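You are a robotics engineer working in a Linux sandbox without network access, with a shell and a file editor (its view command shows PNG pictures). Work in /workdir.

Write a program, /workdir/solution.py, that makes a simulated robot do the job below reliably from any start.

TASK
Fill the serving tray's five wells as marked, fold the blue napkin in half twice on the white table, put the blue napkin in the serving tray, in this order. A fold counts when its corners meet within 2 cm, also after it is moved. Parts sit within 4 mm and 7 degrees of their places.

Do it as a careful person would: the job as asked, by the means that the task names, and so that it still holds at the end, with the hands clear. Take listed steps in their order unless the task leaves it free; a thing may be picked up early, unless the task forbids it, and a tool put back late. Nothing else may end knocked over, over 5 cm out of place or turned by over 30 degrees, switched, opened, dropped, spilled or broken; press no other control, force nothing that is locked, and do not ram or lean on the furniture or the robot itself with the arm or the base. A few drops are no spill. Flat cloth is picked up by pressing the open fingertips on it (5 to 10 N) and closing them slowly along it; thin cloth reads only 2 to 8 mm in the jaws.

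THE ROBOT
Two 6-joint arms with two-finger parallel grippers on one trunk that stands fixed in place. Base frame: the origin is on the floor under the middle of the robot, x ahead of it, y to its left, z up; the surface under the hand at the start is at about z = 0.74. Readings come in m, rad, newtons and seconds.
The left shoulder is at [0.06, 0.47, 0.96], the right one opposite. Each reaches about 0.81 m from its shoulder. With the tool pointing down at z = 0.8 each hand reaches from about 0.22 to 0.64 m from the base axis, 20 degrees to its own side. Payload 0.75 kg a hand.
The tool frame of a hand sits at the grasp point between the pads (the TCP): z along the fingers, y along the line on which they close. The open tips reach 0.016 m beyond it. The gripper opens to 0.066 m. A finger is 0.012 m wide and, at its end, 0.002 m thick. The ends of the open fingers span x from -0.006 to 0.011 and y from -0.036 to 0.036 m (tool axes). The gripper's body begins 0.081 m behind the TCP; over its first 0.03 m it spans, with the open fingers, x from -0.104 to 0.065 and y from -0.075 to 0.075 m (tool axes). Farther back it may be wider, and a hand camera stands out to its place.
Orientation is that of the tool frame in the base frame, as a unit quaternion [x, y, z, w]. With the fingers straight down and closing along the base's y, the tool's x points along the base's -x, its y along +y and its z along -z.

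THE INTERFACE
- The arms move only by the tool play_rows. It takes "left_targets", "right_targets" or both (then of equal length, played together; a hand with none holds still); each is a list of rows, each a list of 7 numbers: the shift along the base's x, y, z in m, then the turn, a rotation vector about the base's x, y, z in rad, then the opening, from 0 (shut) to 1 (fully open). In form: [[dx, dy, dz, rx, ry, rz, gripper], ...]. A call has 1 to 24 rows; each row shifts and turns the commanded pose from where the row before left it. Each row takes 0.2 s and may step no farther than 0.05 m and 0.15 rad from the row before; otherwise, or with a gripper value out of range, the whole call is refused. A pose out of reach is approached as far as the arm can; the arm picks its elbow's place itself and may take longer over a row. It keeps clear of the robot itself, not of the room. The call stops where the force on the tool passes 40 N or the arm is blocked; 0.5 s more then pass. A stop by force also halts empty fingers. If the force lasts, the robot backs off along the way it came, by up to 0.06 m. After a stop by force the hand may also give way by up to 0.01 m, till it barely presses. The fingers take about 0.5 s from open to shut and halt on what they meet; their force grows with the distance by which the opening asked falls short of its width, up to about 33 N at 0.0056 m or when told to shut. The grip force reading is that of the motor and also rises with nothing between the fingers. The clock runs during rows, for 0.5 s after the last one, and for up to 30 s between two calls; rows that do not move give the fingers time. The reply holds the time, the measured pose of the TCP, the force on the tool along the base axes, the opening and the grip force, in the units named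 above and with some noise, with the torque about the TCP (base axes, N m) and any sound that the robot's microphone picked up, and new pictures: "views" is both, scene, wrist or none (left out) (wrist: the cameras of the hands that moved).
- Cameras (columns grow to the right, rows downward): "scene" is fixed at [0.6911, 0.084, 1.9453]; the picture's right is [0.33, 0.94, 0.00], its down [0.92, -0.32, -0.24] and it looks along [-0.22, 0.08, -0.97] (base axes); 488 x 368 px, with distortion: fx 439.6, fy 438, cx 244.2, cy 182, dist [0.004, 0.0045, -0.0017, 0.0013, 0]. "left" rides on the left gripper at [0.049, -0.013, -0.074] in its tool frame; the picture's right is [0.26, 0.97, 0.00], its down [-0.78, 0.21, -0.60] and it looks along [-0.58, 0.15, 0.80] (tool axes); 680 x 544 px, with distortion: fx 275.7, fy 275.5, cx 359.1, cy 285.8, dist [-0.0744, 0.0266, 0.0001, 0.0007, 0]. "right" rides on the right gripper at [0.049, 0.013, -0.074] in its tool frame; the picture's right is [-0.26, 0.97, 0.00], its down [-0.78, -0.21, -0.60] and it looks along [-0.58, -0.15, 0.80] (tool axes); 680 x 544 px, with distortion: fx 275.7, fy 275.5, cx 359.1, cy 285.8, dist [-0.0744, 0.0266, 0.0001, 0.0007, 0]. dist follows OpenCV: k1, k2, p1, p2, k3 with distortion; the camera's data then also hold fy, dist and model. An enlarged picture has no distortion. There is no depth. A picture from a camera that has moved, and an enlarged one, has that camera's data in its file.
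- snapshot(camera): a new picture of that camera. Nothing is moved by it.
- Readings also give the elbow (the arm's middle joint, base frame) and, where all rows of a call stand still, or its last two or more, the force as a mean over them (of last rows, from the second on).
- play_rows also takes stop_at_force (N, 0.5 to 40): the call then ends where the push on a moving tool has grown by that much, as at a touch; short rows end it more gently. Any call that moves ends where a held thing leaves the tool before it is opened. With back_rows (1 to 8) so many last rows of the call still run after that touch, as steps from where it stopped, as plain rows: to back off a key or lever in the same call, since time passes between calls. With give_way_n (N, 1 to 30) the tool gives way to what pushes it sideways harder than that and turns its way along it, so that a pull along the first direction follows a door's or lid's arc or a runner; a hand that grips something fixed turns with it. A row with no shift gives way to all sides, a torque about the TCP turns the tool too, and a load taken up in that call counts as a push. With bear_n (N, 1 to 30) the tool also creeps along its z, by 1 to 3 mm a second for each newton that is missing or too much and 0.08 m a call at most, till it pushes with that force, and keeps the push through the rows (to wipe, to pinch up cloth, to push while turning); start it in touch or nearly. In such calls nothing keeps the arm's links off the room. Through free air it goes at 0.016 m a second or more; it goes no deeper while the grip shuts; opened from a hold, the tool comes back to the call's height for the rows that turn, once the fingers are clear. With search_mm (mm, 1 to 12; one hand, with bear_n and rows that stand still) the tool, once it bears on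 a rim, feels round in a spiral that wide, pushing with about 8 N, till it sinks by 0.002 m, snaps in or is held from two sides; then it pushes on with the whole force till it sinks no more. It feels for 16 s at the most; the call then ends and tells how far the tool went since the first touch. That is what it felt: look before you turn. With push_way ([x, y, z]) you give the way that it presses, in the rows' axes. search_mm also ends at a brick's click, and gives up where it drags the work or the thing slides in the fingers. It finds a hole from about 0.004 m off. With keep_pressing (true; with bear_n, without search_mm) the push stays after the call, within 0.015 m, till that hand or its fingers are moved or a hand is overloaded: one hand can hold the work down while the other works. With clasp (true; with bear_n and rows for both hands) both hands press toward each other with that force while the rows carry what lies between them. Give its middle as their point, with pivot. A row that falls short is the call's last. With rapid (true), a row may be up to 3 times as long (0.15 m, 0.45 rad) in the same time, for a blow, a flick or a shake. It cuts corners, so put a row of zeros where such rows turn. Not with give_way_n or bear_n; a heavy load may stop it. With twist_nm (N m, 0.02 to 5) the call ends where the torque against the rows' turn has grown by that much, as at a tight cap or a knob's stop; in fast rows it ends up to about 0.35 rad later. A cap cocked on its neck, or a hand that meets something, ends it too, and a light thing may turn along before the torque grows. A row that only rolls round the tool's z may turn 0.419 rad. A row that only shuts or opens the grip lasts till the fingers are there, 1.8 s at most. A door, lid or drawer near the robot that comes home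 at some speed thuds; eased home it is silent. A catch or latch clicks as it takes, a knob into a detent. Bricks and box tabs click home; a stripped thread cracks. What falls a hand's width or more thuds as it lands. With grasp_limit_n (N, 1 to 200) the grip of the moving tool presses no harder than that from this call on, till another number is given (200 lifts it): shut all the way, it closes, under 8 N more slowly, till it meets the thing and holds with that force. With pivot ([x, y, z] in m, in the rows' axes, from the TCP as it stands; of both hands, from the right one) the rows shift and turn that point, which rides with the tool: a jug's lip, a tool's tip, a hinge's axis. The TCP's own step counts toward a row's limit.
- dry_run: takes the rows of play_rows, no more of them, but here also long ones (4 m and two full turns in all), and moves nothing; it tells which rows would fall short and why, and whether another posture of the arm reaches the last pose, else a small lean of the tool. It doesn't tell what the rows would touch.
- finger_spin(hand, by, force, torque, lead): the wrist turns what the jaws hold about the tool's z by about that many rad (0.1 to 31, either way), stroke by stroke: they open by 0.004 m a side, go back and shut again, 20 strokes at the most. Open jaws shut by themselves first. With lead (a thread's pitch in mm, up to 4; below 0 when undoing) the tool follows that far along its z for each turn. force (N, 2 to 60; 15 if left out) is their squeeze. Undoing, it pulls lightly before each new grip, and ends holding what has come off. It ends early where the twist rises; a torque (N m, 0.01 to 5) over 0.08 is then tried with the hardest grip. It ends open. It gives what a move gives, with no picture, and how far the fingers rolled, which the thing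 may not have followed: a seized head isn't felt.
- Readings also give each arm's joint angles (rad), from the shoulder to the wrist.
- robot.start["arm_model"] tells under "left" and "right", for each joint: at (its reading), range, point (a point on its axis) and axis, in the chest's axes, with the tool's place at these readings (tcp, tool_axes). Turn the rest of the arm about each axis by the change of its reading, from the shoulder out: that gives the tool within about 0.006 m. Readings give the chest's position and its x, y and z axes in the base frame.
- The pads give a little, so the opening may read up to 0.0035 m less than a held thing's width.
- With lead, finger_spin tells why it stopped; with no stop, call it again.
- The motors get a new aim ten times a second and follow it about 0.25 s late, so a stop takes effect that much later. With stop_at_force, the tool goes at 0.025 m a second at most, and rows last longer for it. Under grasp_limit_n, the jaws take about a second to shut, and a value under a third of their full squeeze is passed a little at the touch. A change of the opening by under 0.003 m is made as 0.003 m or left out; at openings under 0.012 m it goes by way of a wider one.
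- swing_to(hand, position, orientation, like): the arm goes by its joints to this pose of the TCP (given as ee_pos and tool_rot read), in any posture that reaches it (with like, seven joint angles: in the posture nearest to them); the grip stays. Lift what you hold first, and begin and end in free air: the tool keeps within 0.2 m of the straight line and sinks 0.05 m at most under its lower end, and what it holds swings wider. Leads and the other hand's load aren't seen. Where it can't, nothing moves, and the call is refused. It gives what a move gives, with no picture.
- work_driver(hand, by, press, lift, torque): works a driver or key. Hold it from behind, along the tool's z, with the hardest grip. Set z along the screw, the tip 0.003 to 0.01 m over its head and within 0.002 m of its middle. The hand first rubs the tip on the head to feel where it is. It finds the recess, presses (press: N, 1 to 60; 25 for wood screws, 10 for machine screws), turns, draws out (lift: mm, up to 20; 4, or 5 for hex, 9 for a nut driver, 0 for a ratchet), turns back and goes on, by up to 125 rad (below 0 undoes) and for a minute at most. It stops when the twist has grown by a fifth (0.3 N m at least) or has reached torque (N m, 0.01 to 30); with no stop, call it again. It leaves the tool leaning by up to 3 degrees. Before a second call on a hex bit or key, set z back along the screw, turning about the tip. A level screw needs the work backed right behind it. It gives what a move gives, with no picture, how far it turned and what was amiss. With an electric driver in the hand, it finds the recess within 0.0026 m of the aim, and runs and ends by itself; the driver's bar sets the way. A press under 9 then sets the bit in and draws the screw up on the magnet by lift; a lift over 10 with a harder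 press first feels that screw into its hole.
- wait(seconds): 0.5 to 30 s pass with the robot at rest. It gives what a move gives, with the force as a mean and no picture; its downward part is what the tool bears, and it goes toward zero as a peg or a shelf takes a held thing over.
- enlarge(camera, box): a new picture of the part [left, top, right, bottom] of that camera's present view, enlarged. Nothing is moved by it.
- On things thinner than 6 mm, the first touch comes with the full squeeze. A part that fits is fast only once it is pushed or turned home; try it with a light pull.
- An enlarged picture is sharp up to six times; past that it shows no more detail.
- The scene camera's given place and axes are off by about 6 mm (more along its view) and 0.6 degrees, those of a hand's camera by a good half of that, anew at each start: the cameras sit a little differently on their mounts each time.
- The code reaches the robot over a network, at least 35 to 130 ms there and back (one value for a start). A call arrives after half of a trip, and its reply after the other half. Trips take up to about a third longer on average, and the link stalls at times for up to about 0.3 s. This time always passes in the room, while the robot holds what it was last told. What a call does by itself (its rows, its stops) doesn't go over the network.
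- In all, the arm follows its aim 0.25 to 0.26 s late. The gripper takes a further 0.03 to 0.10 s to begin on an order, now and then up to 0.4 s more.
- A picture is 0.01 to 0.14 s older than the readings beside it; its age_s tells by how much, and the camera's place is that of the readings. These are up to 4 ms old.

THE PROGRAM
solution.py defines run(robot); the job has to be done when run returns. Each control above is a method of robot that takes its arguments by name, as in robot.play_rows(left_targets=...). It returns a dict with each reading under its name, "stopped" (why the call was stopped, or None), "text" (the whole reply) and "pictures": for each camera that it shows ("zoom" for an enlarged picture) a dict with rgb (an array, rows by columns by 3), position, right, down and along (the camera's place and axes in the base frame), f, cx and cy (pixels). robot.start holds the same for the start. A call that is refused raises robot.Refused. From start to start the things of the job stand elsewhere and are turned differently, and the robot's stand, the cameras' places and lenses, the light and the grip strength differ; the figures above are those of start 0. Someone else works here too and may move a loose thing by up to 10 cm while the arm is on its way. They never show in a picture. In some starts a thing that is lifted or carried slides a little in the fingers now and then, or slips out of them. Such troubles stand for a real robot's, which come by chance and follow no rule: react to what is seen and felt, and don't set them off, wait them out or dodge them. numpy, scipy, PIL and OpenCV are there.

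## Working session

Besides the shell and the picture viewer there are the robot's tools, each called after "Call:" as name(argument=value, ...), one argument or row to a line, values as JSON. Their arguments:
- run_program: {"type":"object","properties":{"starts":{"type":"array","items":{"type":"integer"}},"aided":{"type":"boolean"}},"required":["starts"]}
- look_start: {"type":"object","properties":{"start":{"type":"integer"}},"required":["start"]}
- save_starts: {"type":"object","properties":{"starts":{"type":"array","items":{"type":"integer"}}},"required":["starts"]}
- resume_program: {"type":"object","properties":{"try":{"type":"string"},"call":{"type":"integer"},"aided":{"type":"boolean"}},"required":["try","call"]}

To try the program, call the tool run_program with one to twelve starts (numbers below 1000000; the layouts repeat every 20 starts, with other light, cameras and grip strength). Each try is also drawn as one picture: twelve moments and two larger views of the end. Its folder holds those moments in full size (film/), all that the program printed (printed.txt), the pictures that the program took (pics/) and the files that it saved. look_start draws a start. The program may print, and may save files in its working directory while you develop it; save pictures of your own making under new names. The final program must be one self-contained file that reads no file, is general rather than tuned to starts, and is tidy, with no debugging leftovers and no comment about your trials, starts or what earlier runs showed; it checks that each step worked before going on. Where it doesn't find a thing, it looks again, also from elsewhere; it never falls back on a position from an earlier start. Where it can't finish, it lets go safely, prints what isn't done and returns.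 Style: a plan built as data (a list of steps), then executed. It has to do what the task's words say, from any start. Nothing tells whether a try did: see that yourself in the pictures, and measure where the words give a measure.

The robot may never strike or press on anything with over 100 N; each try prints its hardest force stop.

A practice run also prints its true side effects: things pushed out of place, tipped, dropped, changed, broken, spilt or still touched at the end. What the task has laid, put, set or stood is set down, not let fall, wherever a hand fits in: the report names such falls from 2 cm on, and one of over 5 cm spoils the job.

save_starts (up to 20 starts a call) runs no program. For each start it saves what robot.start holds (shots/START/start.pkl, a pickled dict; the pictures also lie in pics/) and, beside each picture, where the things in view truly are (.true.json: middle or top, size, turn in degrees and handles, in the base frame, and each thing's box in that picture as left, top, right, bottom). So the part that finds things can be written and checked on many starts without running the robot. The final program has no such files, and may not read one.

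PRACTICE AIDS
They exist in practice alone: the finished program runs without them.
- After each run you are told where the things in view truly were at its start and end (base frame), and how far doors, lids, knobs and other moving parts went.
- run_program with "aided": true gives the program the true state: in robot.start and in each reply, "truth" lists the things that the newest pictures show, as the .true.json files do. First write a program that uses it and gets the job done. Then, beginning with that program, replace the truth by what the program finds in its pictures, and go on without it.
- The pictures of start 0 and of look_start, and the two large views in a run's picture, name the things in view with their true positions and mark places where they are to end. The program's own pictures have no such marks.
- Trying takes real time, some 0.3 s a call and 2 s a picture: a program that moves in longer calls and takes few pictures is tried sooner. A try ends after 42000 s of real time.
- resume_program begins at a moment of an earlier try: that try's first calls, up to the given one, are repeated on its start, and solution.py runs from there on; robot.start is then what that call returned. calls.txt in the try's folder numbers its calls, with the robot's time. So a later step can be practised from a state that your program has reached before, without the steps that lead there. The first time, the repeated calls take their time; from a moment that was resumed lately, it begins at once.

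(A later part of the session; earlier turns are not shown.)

View /workdir/dev/t.png

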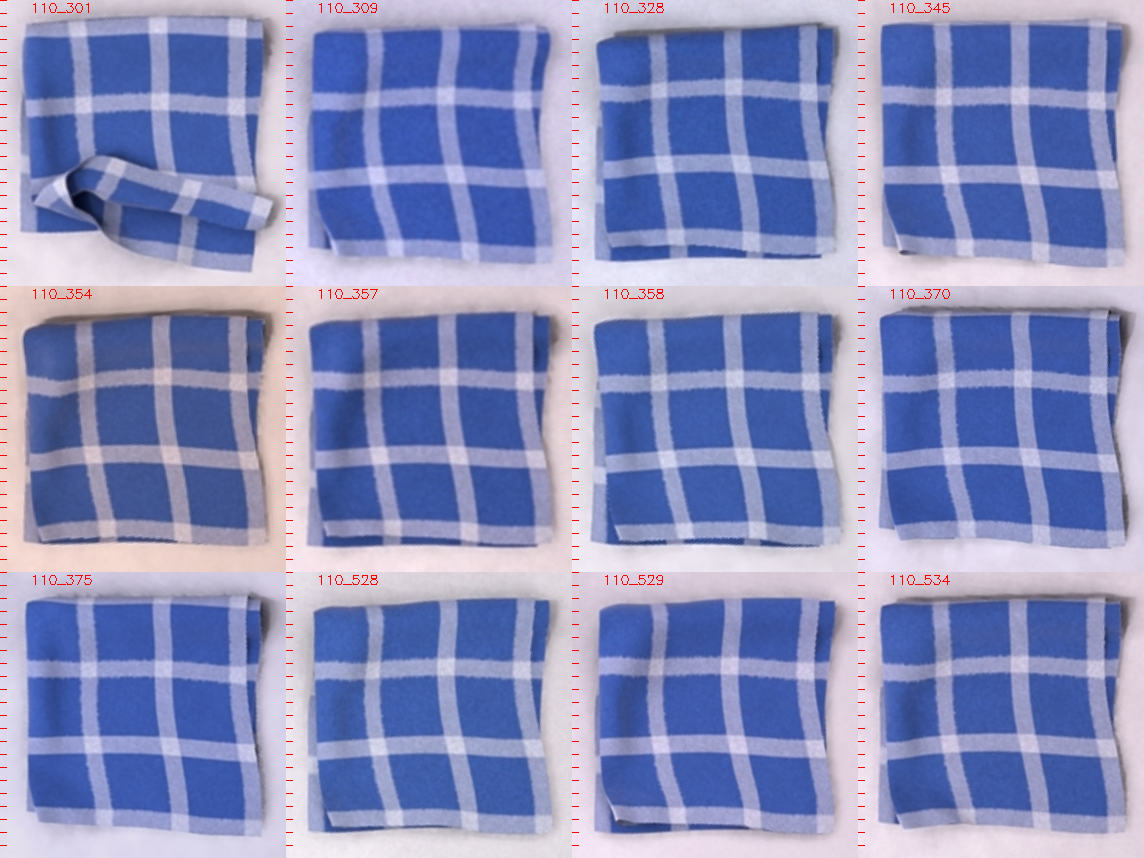

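```bash
cd /workdir && for s in 345 357; do grep -n "AT laid" -A9 runs/110_start$s/log.txt | cut -c1-210; done; python3 - <<'E'
import re,glob,cv2,numpy as np
R=[]
for s in (345,375,357):
    d=f'/workdir/runs/110_start{s}'; fs=sorted(glob.glob(d+'/pics/*.png')); k=[i for i,f in enumerate(fs) if f.endswith('right.png')][-1]
    names=[f.split('/')[-1] for f in fs[k-6:k+6]]; print(s,names)
    rs=[f for f in fs if f.endswith('right.png')]; ls=[f for f in fs[:k] if f.endswith('left.png')][-1:]+[f for f in fs[k:] if f.endswith('left.png')][:2]
    R.append(np.hstack([cv2.resize(cv2.imread(f)[80:544,90:630],(270,232),interpolation=cv2.INTER_AREA) for f in rs[-2:]+ls]))
cv2.imwrite('/workdir/dev/t.png',np.vstack(R))
E
```

```text
482:AT laid tip off [-31, 39, 14] corners from goal [[2, 71, 21], [4, 5, 1], [5, 3, 2], [-11, 56, 33]] top 0.777 w 2.0
483-[180] t=368.4 (759) | r [395.4 -89.7 778.7] e[ 1.4 -2.1 -4.5] F[ 4.  6. -6.] w43.7 
484-    NAPKIN opened [[539, -2, 762], [547, -65, 741], [548, -67, 742], [528, -17, 773]] 0.777 0.25 d03 d12 d01 d23 d02 d13 22 2 67 62 69 61
485-[181] t=370.4 (770) | r [397.5 -91.9 855.9] e[ 3.3 -4.2 -7.4] F[-0. -0. -4.] w43.7 
486-[182] t=373.9 (785) | r [ 243.6 -508.3  997.1] e[ 3.5 -8.2 -2.8] F[-3.  2. -3.] w43.7 
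487-[183] t=375.3 (793) | l [503.4 -34.1 780.5] e[ 0.7  2.8 -2.3] F[-10.  10.   4.] w46.0 
488-    NAPKIN opened [[540, -2, 766], [548, -62, 741], [548, -65, 742], [527, -13, 767]] 0.77 0.25 d03 d12 d01 d23 d02 d13 17 3 65 61 68 59
489-[184] t=377.6 (802) | l [506.7 -81.4 860.7] e[-0.1 -0.5 -0.8] F[ 3. -2. -5.] w46.0 
490-SPREAD left off 24 [[10, -20, 1], [0, 2, 1], [0, -2, 2], [-2, -23, 1]] at [544, -60] top 0.761 0.27
491-[185] t=379.6 (804) | l [478.4 157.6 940.2] e[ 0.1 -1.8 -0.7] F[10. -4. -2.] w46.0 
356:AT laid tip off [-27, 42, 13] corners from goal [[4, 67, 23], [4, 6, 1], [2, 1, 1], [-6, 57, 30]] top 0.773 w 1.8
357-[133] t=251.3 (638) | r [ 404.1 -106.1  778.3] e[ 0.6 -3.6 -5.1] F[ 4.  4. -7.] w44.4 
358-    NAPKIN opened [[558, -9, 763], [566, -69, 741], [565, -74, 741], [551, -20, 771]] 0.772 0.26 d03 d12 d01 d23 d02 d13 15 5 64 63 69 59
359-[134] t=253.3 (648) | r [ 407.  -108.6  857.5] e[ 2.8 -5.9 -6.2] F[-0.  0. -5.] w44.4 
360-[135] t=256.7 (662) | r [ 244.2 -510.2  994.5] e[  4.2 -10.3  -5.3] F[-2.  2. -5.] w44.4 
361-[136] t=258.2 (668) | l [515.6 -48.4 781.2] e[-0.8  0.1 -0.4] F[-12.  11.   4.] w46.0 
362-    NAPKIN opened [[576, -67, 741], [566, -67, 741], [565, -72, 741], [567, -70, 741]] 0.766 0.26 d03 d12 d01 d23 d02 d13 9 5 10 3 12 3
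363-[137] t=260.9 (672) | l [521.2 -90.9 850.2] e[ 0.2  0.7 -8.5] F[-2.  3. -4.] w46.0 
364-SPREAD left off 12 [[11, 1, 1], [1, 2, 1], [-1, -2, 1], [1, -1, 1]] at [554, -75] top 0.766 0.26
365-[138] t=262.9 (673) | l [469.8 149.9 938.8] e[ 1.8  0.7 -1.9] F[ 9. -3. -2.] w46.0 
345 ['211_right.png', '211_scene.png', '212_left.png', '212_right.png', '212_scene.png', '213_right.png', '214_right.png', '216_left.png', '217_left.png', '222_scene.png', '223_zoom.png', '225_scene.png']
375 ['146_right.png', '146_scene.png', '147_left.png', '147_right.png', '147_scene.png', '148_right.png', '149_right.png', '151_left.png', '152_left.png', '157_scene.png', '158_zoom.png', '160_scene.png']
357 ['157_right.png', '157_scene.png', '158_left.png', '158_right.png', '158_scene.png', '159_right.png', '160_right.png', '162_left.png', '163_left.png', '168_scene.png', '169_zoom.png', '171_scene.png']
```

View /workdir/dev/t.png

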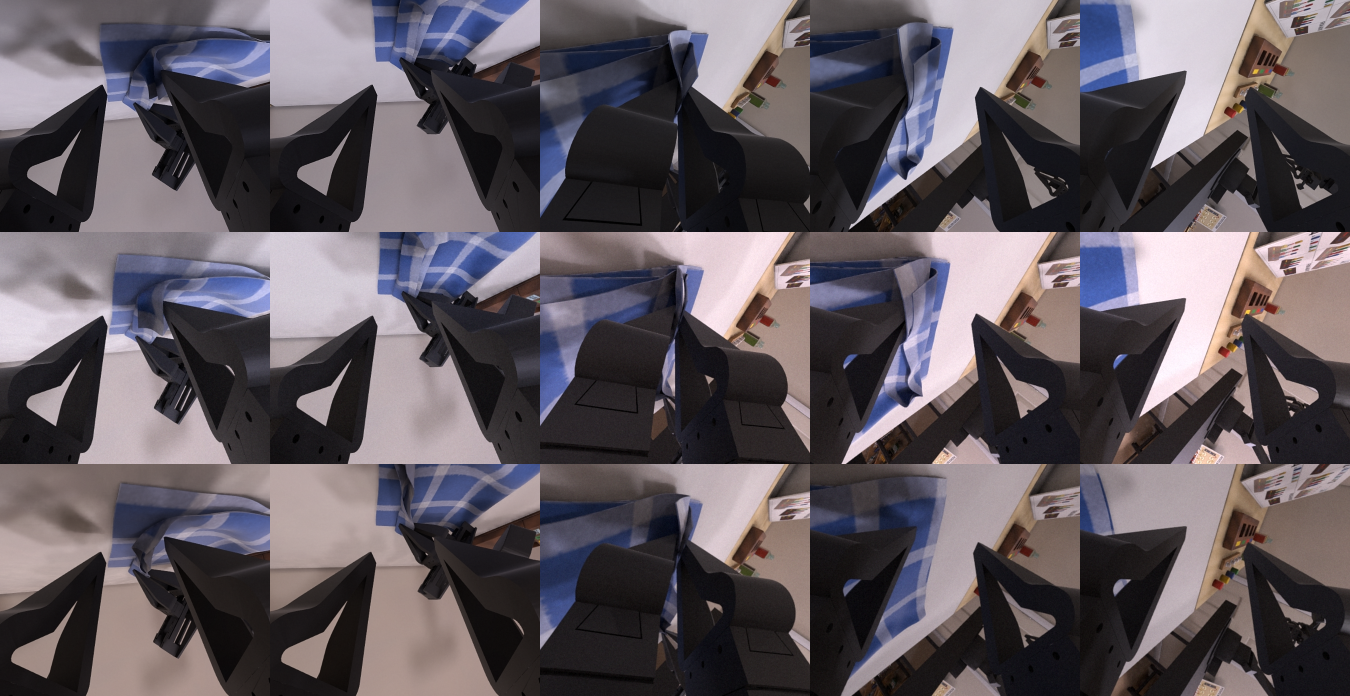

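```bash
cd /workdir && ls dev | head -100 && cat dev/V.json && wc dev/solution_108.py && cat src/f_fold.py
```

```text
V.json
b.py
base.py
build.sh
calls.py
ck.py
clean.py
clean_before_tidy.py
clean_out.py
col.py
cq.py
cr.py
e.py
e1.py
e10.py
e11.py
e12.py
e13.py
e14.py
e15.py
e16.py
e17.py
e18.py
e18m.py
e19.py
e2.py
e20.py
e21.py
e22.py
e23.py
e24.py
e25.py
e26.py
e27.py
e28.py
e29.py
e3.py
e30.py
e31.py
e32.py
e33.py
e34.py
e35.py
e36.py
e3a.py
e3b.py
e4.py
e5.py
e6.py
e7.py
e8.py
e9.py
ear.py
ear2.py
endv.sh
errm.py
fake.py
fing.pkl
fing.py
fing2.py
fq2.py
fric.py
jl.py
job.py
jobs
jq.py
lag.pkl
lag.py
lag2.py
layouts.txt
lib0.py
lib_now.py
m_left0.png
m_left1.png
m_right0.png
m_right1.png
m_scene0.png
m_scene1.png
mont.py
nip.py
nipv.py
o0.png
o5.png
o9.png
offl.py
old_b_arm.py
old_cloth_see.py
optb.py
paths.py
pic.py
pic2.py
play.pkl
rec.py
recpic.py
replay.py
sag.npy
scoop.py
sol_033.py
solution_048.py
solution_069.py
{"lead": 0.016, "side": 0.0}
  2295  14196 116306 dev/solution_108.py


# ---------------------------------------------------------------- taking hold of cloth

# A pinch: the tool's pose and opening as the fingertips meet the table, and its pose at each width while they shut.
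Pinch = namedtuple("Pinch", "tool opening at")


def astride(arm, point, yaw, opening, spare=0.012):
    """A pinch in which both fingers gather the cloth toward the point between them."""
    tool = tip_at(point, pointing_down(yaw))
    tool = arm.leaning(tool, tool[:3, 1], spare)
    return Pinch(tool, opening, lambda width: tool)


def nip(anchor, outward, opening, axes, tilt, lag):
    """A pinch in which one finger stays on the cloth at the anchor and the other one sweeps the border up against it.

    The hand tilts, so that the sweeping finger keeps to the bare table.
    """
    tilted = turn(np.cross(UP, outward) * tilt)

    def at(width):
        swept = width - lag * min(1, (opening - width) / 0.018)
        sweeper = on_table(anchor) + outward * swept + UP * 0.006 * abs(axes[2, 0])
        return tip_at(sweeper - tilted @ outward * width / 2, tilted @ axes[:3, :3])

    return Pinch(at(opening), opening, at)


def backed_off(arm, tool):
    return arm.leaning(raised(tool @ pose(-0.05 * UP), 0.045), tool[:3, 1], 0.006)


def lift_off(body, arms):
    body.move({arm: [raised(arm.tool, 0.025), backed_off(arm, arm.tool)] for arm in arms}, step=0.025)


def press(body, edges, pinches, force, hover, tries=1, **options):
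    """Presses the open fingertips on the cloth; False if the hand cameras do not find its edges where they were.

    With more than one try, a hand that lands off its place or with one finger higher is set down anew.
    """
    body.travel({arm: [cruising(arm, arm.tool), backed_off(arm, each.tool)] for arm, each in pinches.items()},
                {arm: each.opening for arm, each in pinches.items()}, views="wrist")
    goals = {}
    for arm, each in pinches.items():
        if arm.take_bearings(body.hand_view(arm), lambda eye: edges, 0.002 * (hover > 0.02)) is None:
            arm.widen_doubt(0.25)
            return False
        out = level(arm.bearing(each.tool[:3, 3]))
        give = np.r_[-(0.0004 + 0.00045 * force) * out, 0.009 * np.cross(UP, out)]
        goals[arm] = raised(nudged(each.tool, give, apply(each.tool, TIP)), hover)
    for left_over in range(tries)[::-1]:
        body.travel(goals)
        body.play({arm: [arm.reading_for(goal)] * (6 + int(hover / 0.003)) for arm, goal in goals.items()},
                  bear_n=force, push_way=DOWN, views="wrist", **options)
        for arm, goal in list(goals.items()):
            tool = pinches[arm].tool
            error = np.r_[(apply(arm.tool, TIP) - apply(tool, TIP)) * [1, 1, 0], gap(tool, arm.tool)[3:]]
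            note("pressed", arm.name, 1e3 * (apply(arm.tool, TIP) - apply(tool, TIP)), np.degrees(error[3:]))
            goals[arm] = nudged(goal, -0.8 * error, apply(goal, TIP))
            if abs(error[:3] @ tool[:3, 1]) < 0.002 and abs(error[3:] @ np.cross(UP, tool[:3, 1])) < 0.0095:
                del goals[arm]
        if not goals or not left_over:
            return True
        lift_off(body, goals)


def drag(body, edges, holds, shift, force):
    """Presses the open fingertips on the cloth and draws it along by the shift, or till it is taut."""
    if press(body, edges, holds, force, 0.012):
        ways = {arm: straight(arm.aim, pose(shift) @ arm.aim, 0.006) for arm in holds}
        body.play(ways, bear_n=force, push_way=DOWN)
        for arm, each in holds.items(): note("dragged", arm.name, 1e3 * (apply(arm.tool, TIP) - apply(each.tool, TIP)))
        lift_off(body, holds)


def pinch(body, edges, pinches, force, hover, tries=1, is_sound=lambda: True):
    """Shuts the pressed fingertips along the cloth; False, with the cloth let go, if a hold is empty or not sound."""
    def sweep(shares):
        widths = {arm: np.r_[np.linspace(each.opening, 0.013, 11), np.zeros(4)][shares]
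                  for arm, each in pinches.items()}
        ways = {arm: [nudged(arm.aim, gap(each.at(arm.opening), each.at(width))) for width in widths[arm]]
                for arm, each in pinches.items()}
        body.play(ways, widths, bear_n=force, push_way=DOWN, views="wrist")

    if not press(body, edges, pinches, force, hover, tries):
        return False
    sweep(np.arange(1, 15))
    for arm, each in pinches.items(): note("closed", arm.name, 1e3 * (apply(arm.tool, TIP) - apply(each.at(0), TIP)), np.degrees(gap(each.at(0), arm.tool)[3:]), "WIDTH", round(1e3 * arm.width, 1))
    nap("closed")
    missed = [arm for arm in pinches if arm.width < THINNEST_HOLD]
    if missed:
        lift_off(body, missed)
    elif is_sound():
        return True
    pinches = {arm: each for arm, each in pinches.items() if arm not in missed}
    if pinches:
        sweep(np.arange(10, -1, -1)); nap("undone")
        lift_off(body, pinches)
    return False


def check_hold(arms):
    if min(arm.width for arm in arms) < THINNEST_HOLD:
        raise Trouble("the napkin has slipped out of the fingers")


def let_go(body, arm, outward, opening, way_off=((0, 0.03), (0, 0.08))):
    """Opens the hand so that the finger on the cloth's side stays and the held tail can fall outward.

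    Then the hand leaves by these steps outward and up.
    """
    apart = arm.tool[:3, 1] * np.sign(arm.tool[:3, 1] @ outward)
    widths = np.linspace(0.014, opening, 4)
    tools = [pose(arm.tool[:3, 3] + apart * width / 2, arm.tool) for width in widths]
    body.play({arm: [arm.reading_for(tool) for tool in tools]}, {arm: widths}, views="wrist")
    nap("opened")
    away = [arm.leaning(pose(out * outward + height * UP) @ tools[-1], spare=0.004) for out, height in way_off]
    body.move({arm: away}, step=0.015, views="wrist")


# ---------------------------------------------------------------- the first fold

CREASE_X, HANGING = 0.364, 0.1575
SCOOP_WAYS = np.radians([-42, -50, -86])
SCOOP_LEAN, SCOOP_OPENING, SCOOP_HEIGHT, HOLD_LEAN = np.radians(57), 0.055, 0.005, np.radians(47)


def scooping(tip, way, lean, opening):
    """The tool with one finger under the other and the lower one's tip at this point, leant along the heading way."""
    tilt = turn(np.cross(level(way), UP) * lean)
    return tip_at(tip + tilt @ level(way) * opening / 2, tilt @ pointing_down(way - np.pi / 2))


def lower_tip(arm):
    return apply(arm.tool, TIP - Y * arm.width / 2)


def draw_clear(body, tray, cloth):
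    """Draws the open napkin to the right if it lies too near the tray for the left hand; True if it lay clear."""
    arm, (frame, _) = body.right, cloth.box()
    side = cloth.border(frame[:3, 3], frame[:3, 1])
    hand = apply(astride(body.left, side - 0.024 * frame[:3, 1], heading(-frame[:3, 1]), 0.05).tool, hand_points(0.05))
    for way in np.arange(0, 0.12, 0.01):
        if min(tray.clearance(points - way * Y) for points in (hand, cloth.outline)) > 0.018 + 0.015 * (way > 0):
            break
    note("draw clear", way)
    hold = astride(arm, cloth.border(frame[:3, 3], -frame[:3, 1]) + 0.035 * frame[:3, 1], heading(frame[:3, 1]), 0.062)
    if way:
        drag(body, cloth.edges, {arm: hold}, -(way + 0.008) * Y, 4)
    return not way


def gathered_evenly(body, before, frame):
    """False if the pinches have drawn in too much: what has slid under the fingers would shorten a layer."""
    with suppress(Trouble):
        after, ways = see_napkin(body, 0.0015), np.outer([-1, 1], frame[:3, 0])
        for middle in apply(frame, np.outer([0.155, -0.155], Y)):
            were, ends = np.array([[cloth.border(middle, way, 0.01) for way in ways] for cloth in (before, after)])
            drawn = np.linalg.norm(ends - were, axis=1)[after.lightness_at(ends + 0.008 * ways) > 0.6]; say("GATHERED", ints(drawn))
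            if drawn.max(initial=0) > 0.0295 or drawn.sum() > 0.046:
                return False
    return True


def smooth(body, cloth):
    """Draws one half of the open napkin away from the other, so that a ridge between them flattens out."""
    frame, _ = cloth.box()
    way = frame[:3, 0] * np.sign(0.46 - frame[0, 3])
    points = {arm: apply(frame, -0.145 * arm.hand * Y) + 0.08 * way for arm in body.arms.values()}
    holds = {arm: astride(arm, point, arm.bearing(point), 0.05, 0.06) for arm, point in points.items()}
    drag(body, cloth.edges, holds, 0.055 * way, 4); nap("smoothed")


def take_sides(body, tray, weave):
    """Pinches the open napkin at the middles of its left and right side; returns the two pinches."""
    rumpled = False
    for attempt in range(12):
        park(body, body.arms.values(), attempt % 2)
        try:
            cloth = see_napkin(body, 0.0015)
            if rumpled:
                rumpled = False
                smooth(body, cloth)
                continue
            if attempt < 3 and not draw_clear(body, tray, cloth):
                continue
            weave.learn(cloth); map_truth(weave)
        except Trouble as t:
            note("take_sides", t)
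            continue
        points = {body.left: weave.at(0.003, HALF_SIDE - 0.023), body.right: weave.at(0, 0.018 - HALF_SIDE)}
        line = points[body.left] - points[body.right]
        pinches = {arm: astride(arm, point, heading(line * arm.hand), 0.047) for arm, point in points.items()}
        if pinch(body, cloth.edges, pinches, 4, 0.01, 4,
                 lambda: attempt > 5 or gathered_evenly(body, cloth, weave.frame)):
            return pinches
        rumpled = True
    raise Trouble("the open napkin is not found or not caught")


def crease_end(arm, tray):
    """How far to the left the folded napkin can be held, with room for the hand to lie low along its end."""
    def hand(ahead, way, lean=SCOOP_LEAN, opening=SCOOP_OPENING):
        tool = scooping(np.array([CREASE_X + ahead, 0.17 * ahead, TABLE_Z + 0.004]), way, lean, opening)
        return apply(tool, np.r_[hand_points(opening), arm.wrist + grid(*[[-0.04, 0, 0.04]] * 3)])

    points = np.concatenate([hand(0, SCOOP_WAYS[0]), hand(0.04, SCOOP_WAYS[1]), hand(0.085, SCOOP_WAYS[1]),
                             *[hand(0.13, way) for way in np.linspace(*SCOOP_WAYS[1:], 4)],
                             hand(0.13, SCOOP_WAYS[2], HOLD_LEAN, 0)])
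    return next((y for y in np.arange(0.045, -0.04, -0.005) if tray.clearance(points + y * Y) > 0.016), -0.04)


def fold_once(body, tray, weave):
    """Hangs the napkin by the middles of its sides and lays it down doubled, with the crease toward the robot.

    The left hand turns its wrist over on the way, and stays with its lower finger under the crease's end.
    """
    left, right = body.left, body.right
    spots = {arm: each.tool for arm, each in take_sides(body, tray, weave).items()}
    origin = flat(apply(spots[left], TIP), heading(apply(spots[left], TIP) - apply(spots[right], TIP)) - np.pi / 2)
    left_y = crease_end(left, tray); note("left_y", left_y)

    def hands(frame):
        return {arm: arm.leaning(frame @ inverse(origin) @ spot, spare=0.012) for arm, spot in spots.items()}

    def above(ahead, height, roll=0.0):
        return pose([CREASE_X + ahead, left_y, TABLE_Z + height] + left.shift * [1, 1, 0], turn(-Y * roll))

    body.travel({arm: raised(arm.tool, 0.04) for arm in spots}, step=0.02)
    run = 1.18 * HANGING + 0.03
    top, start = pose(origin[:3, 3] - 0.02 * X + UP * (HANGING + 0.024), origin), above(run, HANGING + 0.024, 0.13)
    frames = [between(origin, top, 0.5)] + [between(top, start, share) for share in np.linspace(0, 1, 5)]
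    poses = [hands(frame) for frame in frames]
    body.move({arm: [each[arm] for each in poses] for arm in spots}, step=0.025, rest=2, views="wrist")
    nap("hanging")
    check_hold(spots)
    frames = [start]
    for frame in (above(run / 2 + 0.015, HANGING / 2 + 0.02, 0.2), above(0.03, 0.018, 0.26), above(0, 0.009, 0.26)):
        frames += straight(frames[-1], frame, 0.018)
    poses = [hands(frame) for frame in frames]
    tips = np.array([apply(each[left], TIP) for each in poses])
    last = left.reading_for(scooping(tips[-1], SCOOP_WAYS[0], np.radians(44), 0), -1)
    tips += np.linspace(apply(left.aim, TIP) - tips[0], apply(last, TIP) - tips[-1], len(tips))
    wrist = left.angles_for(last, -1)[3:]
    way = left.wrist_way(left.angles_for(left.aim), [wrist[0], 0.2, wrist[2]], [tips[0]] * 10)
    body.play({left: way + way[-1:]})
    over = left.wrist_way(left.angles_for(way[-1], 1), [wrist[0], -0.2, wrist[2]], [tips[0]] * 2)[-1]
    body.swing(left, over, -1)
    way = left.wrist_way(left.angles_for(over, -1), wrist, tips[1:])
    body.play({left: way + way[-1:], right: [right.reading_for(each[right]) for each in poses[1:]]}, views="wrist")
    nap("laid")
    check_hold(spots)
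    if left.angles[4] > 0:
        raise Trouble("the left wrist did not stay turned over")
    body.move({right: raised(right.tool, 0.003)}, {right: 0.02}, rest=1)
    away = [hands(above(*place))[right] for place in ((-0.022, 0.02, 0.13), (-0.03, 0.05), (-0.02, 0.1))]
    body.move({right: away}, step=0.025)
    strip = see_strip(body, weave)
    spread("fold1", weave.frame)
    borders = [strip.border(weave.at(0.06, y), way * weave.frame[:3, 0]) for y in (-0.14, 0.1) for way in (-1, 1)]
    sides = apply(inverse(weave.frame), borders)
    note("sides", ints(sides[:, 0]))
    if np.ptp(sides[:, 0]) > HALF_SIDE + 0.035:
        raise Trouble("the corners of the first fold do not meet")


def see_strip(body, weave):
    """Looks at the napkin folded once, with the right hand out of the way, and finds the frame of its upper layer."""
    for place in (0, 1):
        park(body, [body.right], place)
        try:
            strip = see_napkin(body, 0.0035)
            frame, sides = strip.box()
            guess = frame @ pose([sides[0] / 2 - HALF_SIDE - 0.004, 0, 0])
            weave.follow(strip, guess, lambda threads: threads[:, 0] > 0.05)
            return strip
        except Trouble:
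            if place:
                raise


def flat_edges(strip, weave, left_end):
    """The edges of the upper layer's squares where it lies flat, up to this far to the left."""
    local = apply(inverse(weave.frame), strip.edges.points)
    return strip.edges[(local[:, 0] > 0.04) & (local[:, 1] < left_end)]


# ---------------------------------------------------------------- the second fold

OPEN_TAIL = 0.036
NIP_DEPTHS, NIP_WAY, NIP_LEAN = (0.027, 0.032, 0.029, 0.036, 0.032, 0.04), np.radians(32), np.radians(44)

# Stretches of the way down as the end is laid over. A place tells how far short of its goal and how high the left hand
# is, then how far ahead of it and above it the right hand is. That one leaves slack, or the lower layer would turn.
LAY_OVER = (((0.145, 0.156, -0.011, -0.008), (0.052, 0.07, 0.0, 0.003)),
            ((0.027, 0.046, -0.002, 0.008),),
            ((0.002, 0.022, -0.004, 0.012), (-0.002, 0.014, -0.005, 0.014)))
WAY_OFF_CORNER = ((0.008, 0.008), (0.017, 0.018), (0.028, 0.03), (0.04, 0.05), (0.045, 0.08))


def take_open_corner(body, tray, weave):
    """Slides the left hand's lower finger along under the strip's end and shuts on both layers near the open corner.

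    The right hand holds the strip down meanwhile.
    """
    arm, opening = body.left, SCOOP_OPENING
    for _ in range(3):
        strip = see_strip(body, weave)
        pin = astride(body.right, weave.at(0.1, -0.03), heading(weave.frame[:3, 1]), 0.06)
        if press(body, flat_edges(strip, weave, 0.13), {body.right: pin}, 3, 0.012, keep_pressing=True):
            break
    frame = weave.frame
    first, (plough, last) = SCOOP_WAYS[0], SCOOP_WAYS[1:] + heading(frame[:3, 0])
    start = lower_tip(arm)
    low = on_table(start) + UP * SCOOP_HEIGHT + 0.006 * level(first)
    goal = weave.at(HALF_SIDE - 0.029, HALF_SIDE - 0.023) + UP * SCOOP_HEIGHT
    state("pinned", arm, low, frame)
    shares = np.linspace(0.2, 1, 5)
    tools = [scooping(start + (low - start) * share, first, np.radians(44 + 13 * share ** 2), opening * share)
             for share in shares]
    widths = [0.0, *np.maximum(opening * shares, 0.013)]
    body.play({arm: [arm.reading_for(tool) for tool in tools + tools[-1:]]}, {arm: widths}, views="wrist")
    state("open", arm, low, frame)
    arm.correct()
    turned = low + 0.3 * (goal - low) + 0.35 * frame[:3, 1] * ((goal - low) @ frame[:3, 1])
    tools = [scooping(low + share * (turned - low), first + share * (plough - first), SCOOP_LEAN, opening)
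             for share in shares]
    tools += [scooping(tip, plough, SCOOP_LEAN, opening) for tip in ((turned + goal) / 2, goal)]
    body.glide(arm, tools, 0.008, views="wrist")
    state("slid", arm, goal, frame)
    tools = [scooping(goal, way, SCOOP_LEAN, opening) for way in np.linspace(plough, last, 8)[1:]]
    body.glide(arm, tools, 0.01, views="wrist")
    state("round", arm, goal, frame)
    widths, shares = [*np.linspace(opening, 0.013, 5)[1:], 0.0, 0.0, 0.0], np.array([0.3, 0.55, 0.8, 1, 1, 1, 1])
    rises, leans = shares * (0.011 - SCOOP_HEIGHT), SCOOP_LEAN + shares * (HOLD_LEAN - SCOOP_LEAN)
    tools = [scooping(goal + UP * rise, last, lean, width) for rise, lean, width in zip(rises, leans, widths)]
    body.play({arm: [arm.reading_for(tool) for tool in tools]}, {arm: widths}, views="wrist")
    state("shut", arm, goal, frame)
    lift_off(body, [body.right])
    check_hold([arm])


def take_closed_corner(body, weave):
    """Nips the crease's left end with the right hand; returns where the nipped place lay, and how far from the end."""
    arm = body.right
    for depth in NIP_DEPTHS:
        strip = see_strip(body, weave)
        across, along = weave.frame[:3, 0], weave.frame[:3, 1]
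        anchor = strip.border(weave.at(0, HALF_SIDE - 0.045), -across) + 0.025 * across + (0.045 - depth) * along
        state("seen", body.left, weave.at(HALF_SIDE, HALF_SIDE), weave.frame)
        outward = level(heading(along) + NIP_WAY)
        hold = nip(anchor, outward, depth + 0.023, pointing_down(heading(outward) - np.pi / 2, NIP_LEAN), 0.035, 0.0035)
        if pinch(body, flat_edges(strip, weave, 0.12), {arm: hold}, 3, 0.016):
            hands(body)
            body.move({arm: tip_at(anchor + 0.004 * across + 0.04 * UP, hold.tool)}, step=0.015, rest=1, views="wrist")
            note("test lift", round(1e3 * arm.width, 1))
            if arm.width > THINNEST_HOLD + 0.0003:
                return anchor, depth
            body.move({arm: tip_at(anchor + 0.01 * UP, hold.tool)}, step=0.015)
            let_go(body, arm, outward, 0.04)
    raise Trouble("the napkin's closed corner is not caught")


def fold_again(body, tray, weave):
    """Lifts the strip's left end by both corners, draws the strip along, and lays that end over on the other one."""
    left, right = body.left, body.right
    see_strip(body, weave)
    held = (weave.at(HALF_SIDE, HALF_SIDE) - apply(left.tool, TIP)) @ weave.frame[:3, :3]; note("held", ints(held))
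    anchor, depth = take_closed_corner(body, weave)
    tips = {right: anchor, left: on_table(apply(left.tool, TIP))}
    across = weave.frame[:3, 0]
    origin = flat(tips[left], heading(across))
    holds = {arm: inverse(origin) @ tip_at(tip + (arm is right) * 0.002 * across, arm.tool)
             for arm, tip in tips.items()}

    def carry(frames, step, leads=((0, 0),) * 3, **options):
        """Takes both holds through the frames, the right one ahead and higher by the leads."""
        goals = {arm: [arm.leaning(frame @ pose(np.r_[0, -lead, rise] * (arm is right)) @ hold, spare=0.004)
                       for frame, (lead, rise) in zip(frames, leads)] for arm, hold in holds.items()}
        body.travel(goals, step=step, **options)
        hands(body)
        check_hold(holds)

    def laid(back, height):
        corner = flat(weave.at(HALF_SIDE, -HALF_SIDE), heading(weave.frame[:3, 0]))
        return corner @ pose([0.002 - held[0], OPEN_TAIL + 0.007 + back, height])

    carry([origin @ pose([0, 0, 0.05])], 0.02, views="wrist")
    top = pose([origin[0, 3], 0.14 + left.shift[1], TABLE_Z + 0.19])
    carry([origin @ pose([0, 0.01, 0.11]), top], 0.025, [(0, -0.008)] * 2, views="wrist")
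    drawn = see_napkin(body, 0.0035)
    end = drawn.outline[drawn.outline[:, 1] < drawn.outline[:, 1].min() + 0.06]
    guess = flat([end[:, 0].max() - HALF_SIDE - 0.003, end[:, 1].min() + HALF_SIDE + 0.005], 0.0)
    weave.follow(drawn, guess, lambda threads: (threads[:, 0] > 0.05) & (threads[:, 1] < -0.06))
    state("drawn", left, weave.at(HALF_SIDE, -HALF_SIDE), weave.frame); note("yaw", np.degrees(heading(weave.frame[:3, 0])), np.degrees(heading(across)))
    holds[right][:2, 3] += [-0.005 - V["side"], depth - OPEN_TAIL - V["lead"] - apply(inverse(origin), anchor)[1]]
    for places, step in zip(LAY_OVER, (0.02, 0.012, 0.012)):
        carry([laid(*place[:2]) for place in places], step, [place[2:] for place in places], views="both")
    state("laid", left, weave.at(HALF_SIDE, -HALF_SIDE), weave.frame)
    let_go(body, right, -weave.frame[:3, 1], 0.044)
    park(body, [right])
    let_go(body, left, -weave.frame[:3, 1], 0.046, WAY_OFF_CORNER)
    spread("left off", weave.frame)
    body.move({left: left.leaning(top @ holds[left], spare=0.004)})
    body.swing(left, left.reading_for(pose([0.36, 0.25, 1.0], pointing_down(-1.6)), 1), 1)
    see_square(body, 0.0)


def see_square(body, floor):
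    """Looks at the napkin with the hands out of the way, and makes sure that it lies folded to a quarter."""
    for place in (0, 1):
        park(body, body.arms.values(), place)
        try:
            square = see_napkin(body, floor + 0.007); note("square", ints(square.box()[1]))
            if abs(square.box()[1] - HALF_SIDE).max() > 0.038:
                raise Trouble("the napkin does not lie folded with its corners together")
            return square
        except Trouble:
            if place:
                raise
```

```bash
cd /workdir && cp solution.py dev/dev_build_110.py && cp dev/solution_108.py solution.py && cat dev/e35.py && cat dev/fq2.py && cat dev/t111.py && cat dev/t112.py && cat dev/build.sh
```

```text
OFFS = {"old": WAY_OFF_CORNER, "up": ((0, 0.03), (0, 0.08)),
        "A": ((0.005, -0.003), (0.013, -0.003), (0.021, 0.001), (0.03, 0.02), (0.04, 0.05), (0.045, 0.08)),
        "R": ((0.01, -0.002), (0.022, -0.002), (0.034, 0.004), (0.044, 0.025), (0.048, 0.07))}
_let_go = let_go
def let_go(body, arm, outward, opening, way_off=OFFS["up"]):
    if opening == 0.044: way_off = OFFS[V.get("roff", "up")]
    if opening == 0.046: way_off = OFFS[V.get("off", "old")]
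    _let_go(body, arm, outward, opening, way_off)
def fold_trial(body, tray, weave):
    global LAY_OVER
    low, rlow = V.get("low", 0) / 1e3, V.get("rlow", 0) / 1e3
    LAY_OVER = LAY_OVER[:2] + ((LAY_OVER[2][0], (-0.002, 0.014 - low, -0.005, 0.014 + low - rlow)),)
    say("STEP fold again (job)", V.get("kind")); fold_again(body, tray, weave); say("STEP lay the")
def trial(robot): drive(robot, lambda s: {})
"""queue second-fold jobs: fq2.py RUN_START,... variant ..."""
import sys, json, time, re, ast
for a in sys.argv[1].split(','):
    run,s=a.split('_'); T=open(f'/workdir/runs/{run}_start{s}/log.txt').read(); call=int(re.findall(r'STEP fold the napkin in half again (\d+)',T)[-1]); print(f'{run}_start{s}',call,'x',len(sys.argv[2:]))
    for name in sys.argv[2:]:
        V={'lead':0.0}; V.update(ast.literal_eval(re.search(r'VARIANT (.*)',T).group(1))); V['kind']=name
        for o in name.split('+'):
            k,_,x=o.partition('=')
            try: V[k]=float(x)
            except ValueError: V[k]=x
        json.dump({'run':run,'call':call,'V':V,'do':'fold_trial'},open(f'/workdir/dev/jobs/{s}_{time.time():.4f}.json','w')); time.sleep(0.002)
import sys,re,glob,ast,numpy as np
for run in sys.argv[1:]:
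  for d in sorted(glob.glob(f'/workdir/runs/{run}_start*')):
    T=open(d+'/log.txt').read(); a=T.find('AT laid')
    if a<0: continue
    g=lambda tag: (lambda m:(np.array(ast.literal_eval(m.group(1))),np.array(ast.literal_eval(m.group(2))),m.group(3)))(list(re.finditer(r'AT '+tag+r' tip off (\[.*?\]) corners from goal (\[\[.*?\]\]) top \S+ w (\S+)',T))[0])
    o=[]
    for tag in ('shut','seen','laid'):
        tip,c,w=g(tag); o.append((c[[0,3]]-tip).ravel().tolist())
    t=T[a:T.find('STEP lay the')]
    m=re.search(r'SPREAD left off (\d+) (\[\[.*?\]\])',t); c=np.array(ast.literal_eval(m.group(2)))
    op=re.findall(r'NAPKIN opened (\[\[.*?\]\])',t); z=np.array(ast.literal_eval(op[-1]))[[0,3],2]-743
    print(d[-12:].replace('_start',' '),*[' '.join(f'{v:3d}' for v in x)+' |' for x in o[1:]],'tip',*[f'{v:3d}' for v in tip],w,'| z',*[f'{v:3d}' for v in z],'|',' '.join(f'{v:3d}' for v in c[[0,3]][:,:2].ravel()),'=',m.group(1))
"""plan views of the whole stack at rest (last zoom of a fold job, or the one before the carry); 1.3 px per mm"""
import sys,re,glob,cv2,json,runpy,numpy as np,ast
m=runpy.run_path('/workdir/solution.py'); globals().update({k:v for k,v in m.items() if not k.startswith('__')})
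def load(f):
    j=json.load(open(f[:-3]+'json')); j['rgb']=cv2.imread(f)[...,::-1]; return View(j)
T=[]
for a in sys.argv[1:]:
    a,_,end=a.partition(':'); d='/workdir/runs/'+a.replace('_','_start'); t=open(d+'/log.txt').read(); Z=sorted(glob.glob(d+'/pics/*zoom.png'))
    f,tag,h=(Z[-1],'END',0.753) if end else (Z[-3 if 'SPREAD END' in t else -1],'left off',0.747)
    v=load(f); c=Cloth(v,h,WORK_AREA); fr,_=c.box(); at=np.array(ast.literal_eval(re.findall('SPREAD '+tag+r'.* at (\[.*?\])',t)[-1]))/1e3
    k=round(wrap(heading(at-fr[:2,3])+np.pi/4-heading(fr[:3,0]))/(np.pi/2)); fr=fr@pose(axes=turn(UP*k*np.pi/2))
    ys,xs=np.mgrid[0:286,0:286]/1.3e3; P=apply(fr,np.stack([xs-0.11,0.11-ys,0*xs+h-0.74],-1)); im=v.colour(v.project(P),0.5); im=np.clip(im*235/np.percentile(im,97),0,255).astype(np.uint8)[...,::-1].copy()
    for y in range(0,286,13): cv2.line(im,(0,y),(6,y),(0,0,255),1)
    k=re.findall(r'job\) (\S+)',t) or re.findall(r"'kind': '(\S+)'",t) or ['']
    cv2.putText(im,a+' '+k[0]+' '+end,(30,12),0,0.45,(0,0,255),1); T.append(im)
T+=[0*T[0]]*(-len(T)%4); cv2.imwrite('/workdir/dev/t.png',np.vstack([np.hstack(T[i:i+4]) for i in range(0,len(T),4)]))
#!/bin/bash
cd /workdir; cat src/[a-y]_*.py src/z_dev.py "$@" > solution.py; python3 -m py_compile solution.py && python3 -c "
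import runpy; m=runpy.run_path('solution.py'); assert 'run' in m and 'trial' in m; print('built')"
```

```bash
cd /workdir && ls; ls runs 2>/dev/null | tail -20; python3 dev/t111.py 110 | cut -c1-220; grep -n "def spread" -A32 src/*.py | cut -c1-200
```

```text
__pycache__
dev
pics
runs
shots
solution.py
src
start0
109_start525
109_start526
109_start528
109_start529
109_start530
109_start531
109_start534
109_start547
110_start301
110_start309
110_start328
110_start345
110_start354
110_start357
110_start358
110_start370
110_start375
110_start528
110_start529
110_start534
110 301  31  24  17  23  18  17 |  29  27  11  22  19  16 | tip -29  40  13 2.0 | z  21  23 |  17  17  -1 -37 = 58
110 309  32  27  14  24  20  17 |  31  27  11  23  20  15 | tip -28  41  15 1.9 | z  21  24 |  13 -16   1 -17 = 21
110 328  34  23  15  21  19  17 |  33  25  13  22  20  17 | tip -28  41  14 1.9 | z  -1   0 |   9   3  -1   2 = 10
110 345  35  28  12  19  17  19 |  33  32   7  20  17  19 | tip -31  39  14 2.0 | z  23  24 |  10 -20  -2 -23 = 24
110 354  34  27  13  24  21  15 |  35  20  19  24  17  19 | tip -32  41  13 1.9 | z  -1  -1 |   9  -1  -1  -3 = 10
110 357  31  26  12  22  17  17 |  31  25  10  21  15  17 | tip -27  42  13 1.8 | z  -2  -2 |  11   1   1  -1 = 12
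110 358  36  28  14  24  22  15 |  36  24  16  25  17  18 | tip -28  42  13 2.0 | z  -2  -2 |  15   3   4   0 = 16
110 370  34  28  13  21  22  13 |  34  29  11  22  23  12 | tip -28  41  15 2.0 | z  30   1 |  13 -13   3 -16 = 19
110 375  34  19  19  22  14  18 |  32  23  15  21  15  17 | tip -30  42  13 1.9 | z  22  25 |   9 -22  -3 -22 = 25
110 528  35  27  13  25  22  16 |  31  32   6  25  18  19 | tip -29  40  17 2.2 | z  -1  -1 |  11  -5   2  -7 = 13
110 529  33  27  15  26  21  16 |  33  25  15  26  19  17 | tip -31  40  16 1.8 | z  -2  -2 |   7  -4   0  -7 = 10
110 534  36  26  12  22  19  16 |  35  21  16  21  16  18 | tip -28  39  18 1.8 | z  -2  -2 |  12  -9   1 -11 = 16
src/z_dev.py:58:def spread(tag, frame=np.eye(4)):
src/z_dev.py-59-    if not TRUTH: return
src/z_dev.py-60-    c = seen_corners(); w = np.linalg.norm(c[:, None] - c, axis=2).max()
src/z_dev.py-61-    say("SPREAD", tag, round(1e3 * w), ints((c - on_table(c[1:3].mean(0))) @ frame[:3, :3]), "at", ints(c[1:3].mean(0)[:2]), "top", TRUTH["blue napkin"]["top_z"], TRUTH["blue napkin"][
src/z_dev.py-62-def towed(arm, frame, index):
src/z_dev.py-63-    if not TRUTH: return
src/z_dev.py-64-    c = seen_corners(); tip = apply(arm.tool, TIP); line = tip - c.mean(0); w = np.linalg.norm(c[:, None] - c, axis=2).max()
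src/z_dev.py-65-    say("TOWED", index, "tip", ints(tip - UP * TABLE_Z), "plan", round(np.degrees(heading(frame[:3, 1]))), "is", round(np.degrees(heading(line))), "len", ints(np.linalg.norm(line[:2]))
src/z_dev.py-66-def hands(body):
src/z_dev.py-67-    B = np.r_[HAND_BOXES, [[[-0.027, -0.06, -0.068], [0.027, 0.06, -0.04]]]]; P = np.concatenate([grid(*np.linspace(lo, hi, 5).T) for lo, hi in B]); a, b = body.left.tool, body.right.t
src/z_dev.py-68-    note("hands", round(1e3 * min(box_distance(apply(inverse(a) @ b, P), B), box_distance(apply(inverse(b) @ a, P), B))), ints(apply(b, TIP) - apply(a, TIP)), np.degrees(body.left.angl
src/z_dev.py-69-def run(robot):
src/z_dev.py-70-    try: trial(robot)
src/z_dev.py-71-    except Trouble as t: say("TROUBLE", t)
src/z_dev.py-72-    except Exception:
src/z_dev.py-73-        import traceback; say("CRASH", traceback.format_exc())
src/z_dev.py-74-        if LOG is None: raise
src/z_dev.py-75-class Keeper(pickle.Pickler):
src/z_dev.py-76-    def persistent_id(s, o):
src/z_dev.py-77-        if isinstance(o, Spy): return "robot"
src/z_dev.py-78-        if isinstance(o, Part): return "part:" + o.name
src/z_dev.py-79-        if isinstance(o, type) and globals().get(o.__name__) is o and o.__module__ == Part.__module__: return "class:" + o.__name__
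src/z_dev.py-80-def checkpoint(path, index, body, tray, weave):
src/z_dev.py-81-    body.overview._blurred = {}
src/z_dev.py-82-    with open(path, "wb") as f: Keeper(f).dump((index, body, tray, weave, SEEN[0], CALLS[0], dict(TRUTH)))
src/z_dev.py-83-def restore(path, spy):
src/z_dev.py-84-    class Loader(pickle.Unpickler):
src/z_dev.py-85-        def persistent_load(s, p):
src/z_dev.py-86-            return spy if p == "robot" else next(x for x in PARTS if x.name == p[5:]) if p.startswith("part:") else globals()[p[6:]]
src/z_dev.py-87-    index, body, tray, weave, SEEN[0], CALLS[0], truth = Loader(open(path, "rb")).load()
src/z_dev.py-88-    TRUTH.update(truth)
src/z_dev.py-89-    return index, body, tray, weave
src/z_dev.py-90-def drive(robot, variant, skip=lambda step: False):
```

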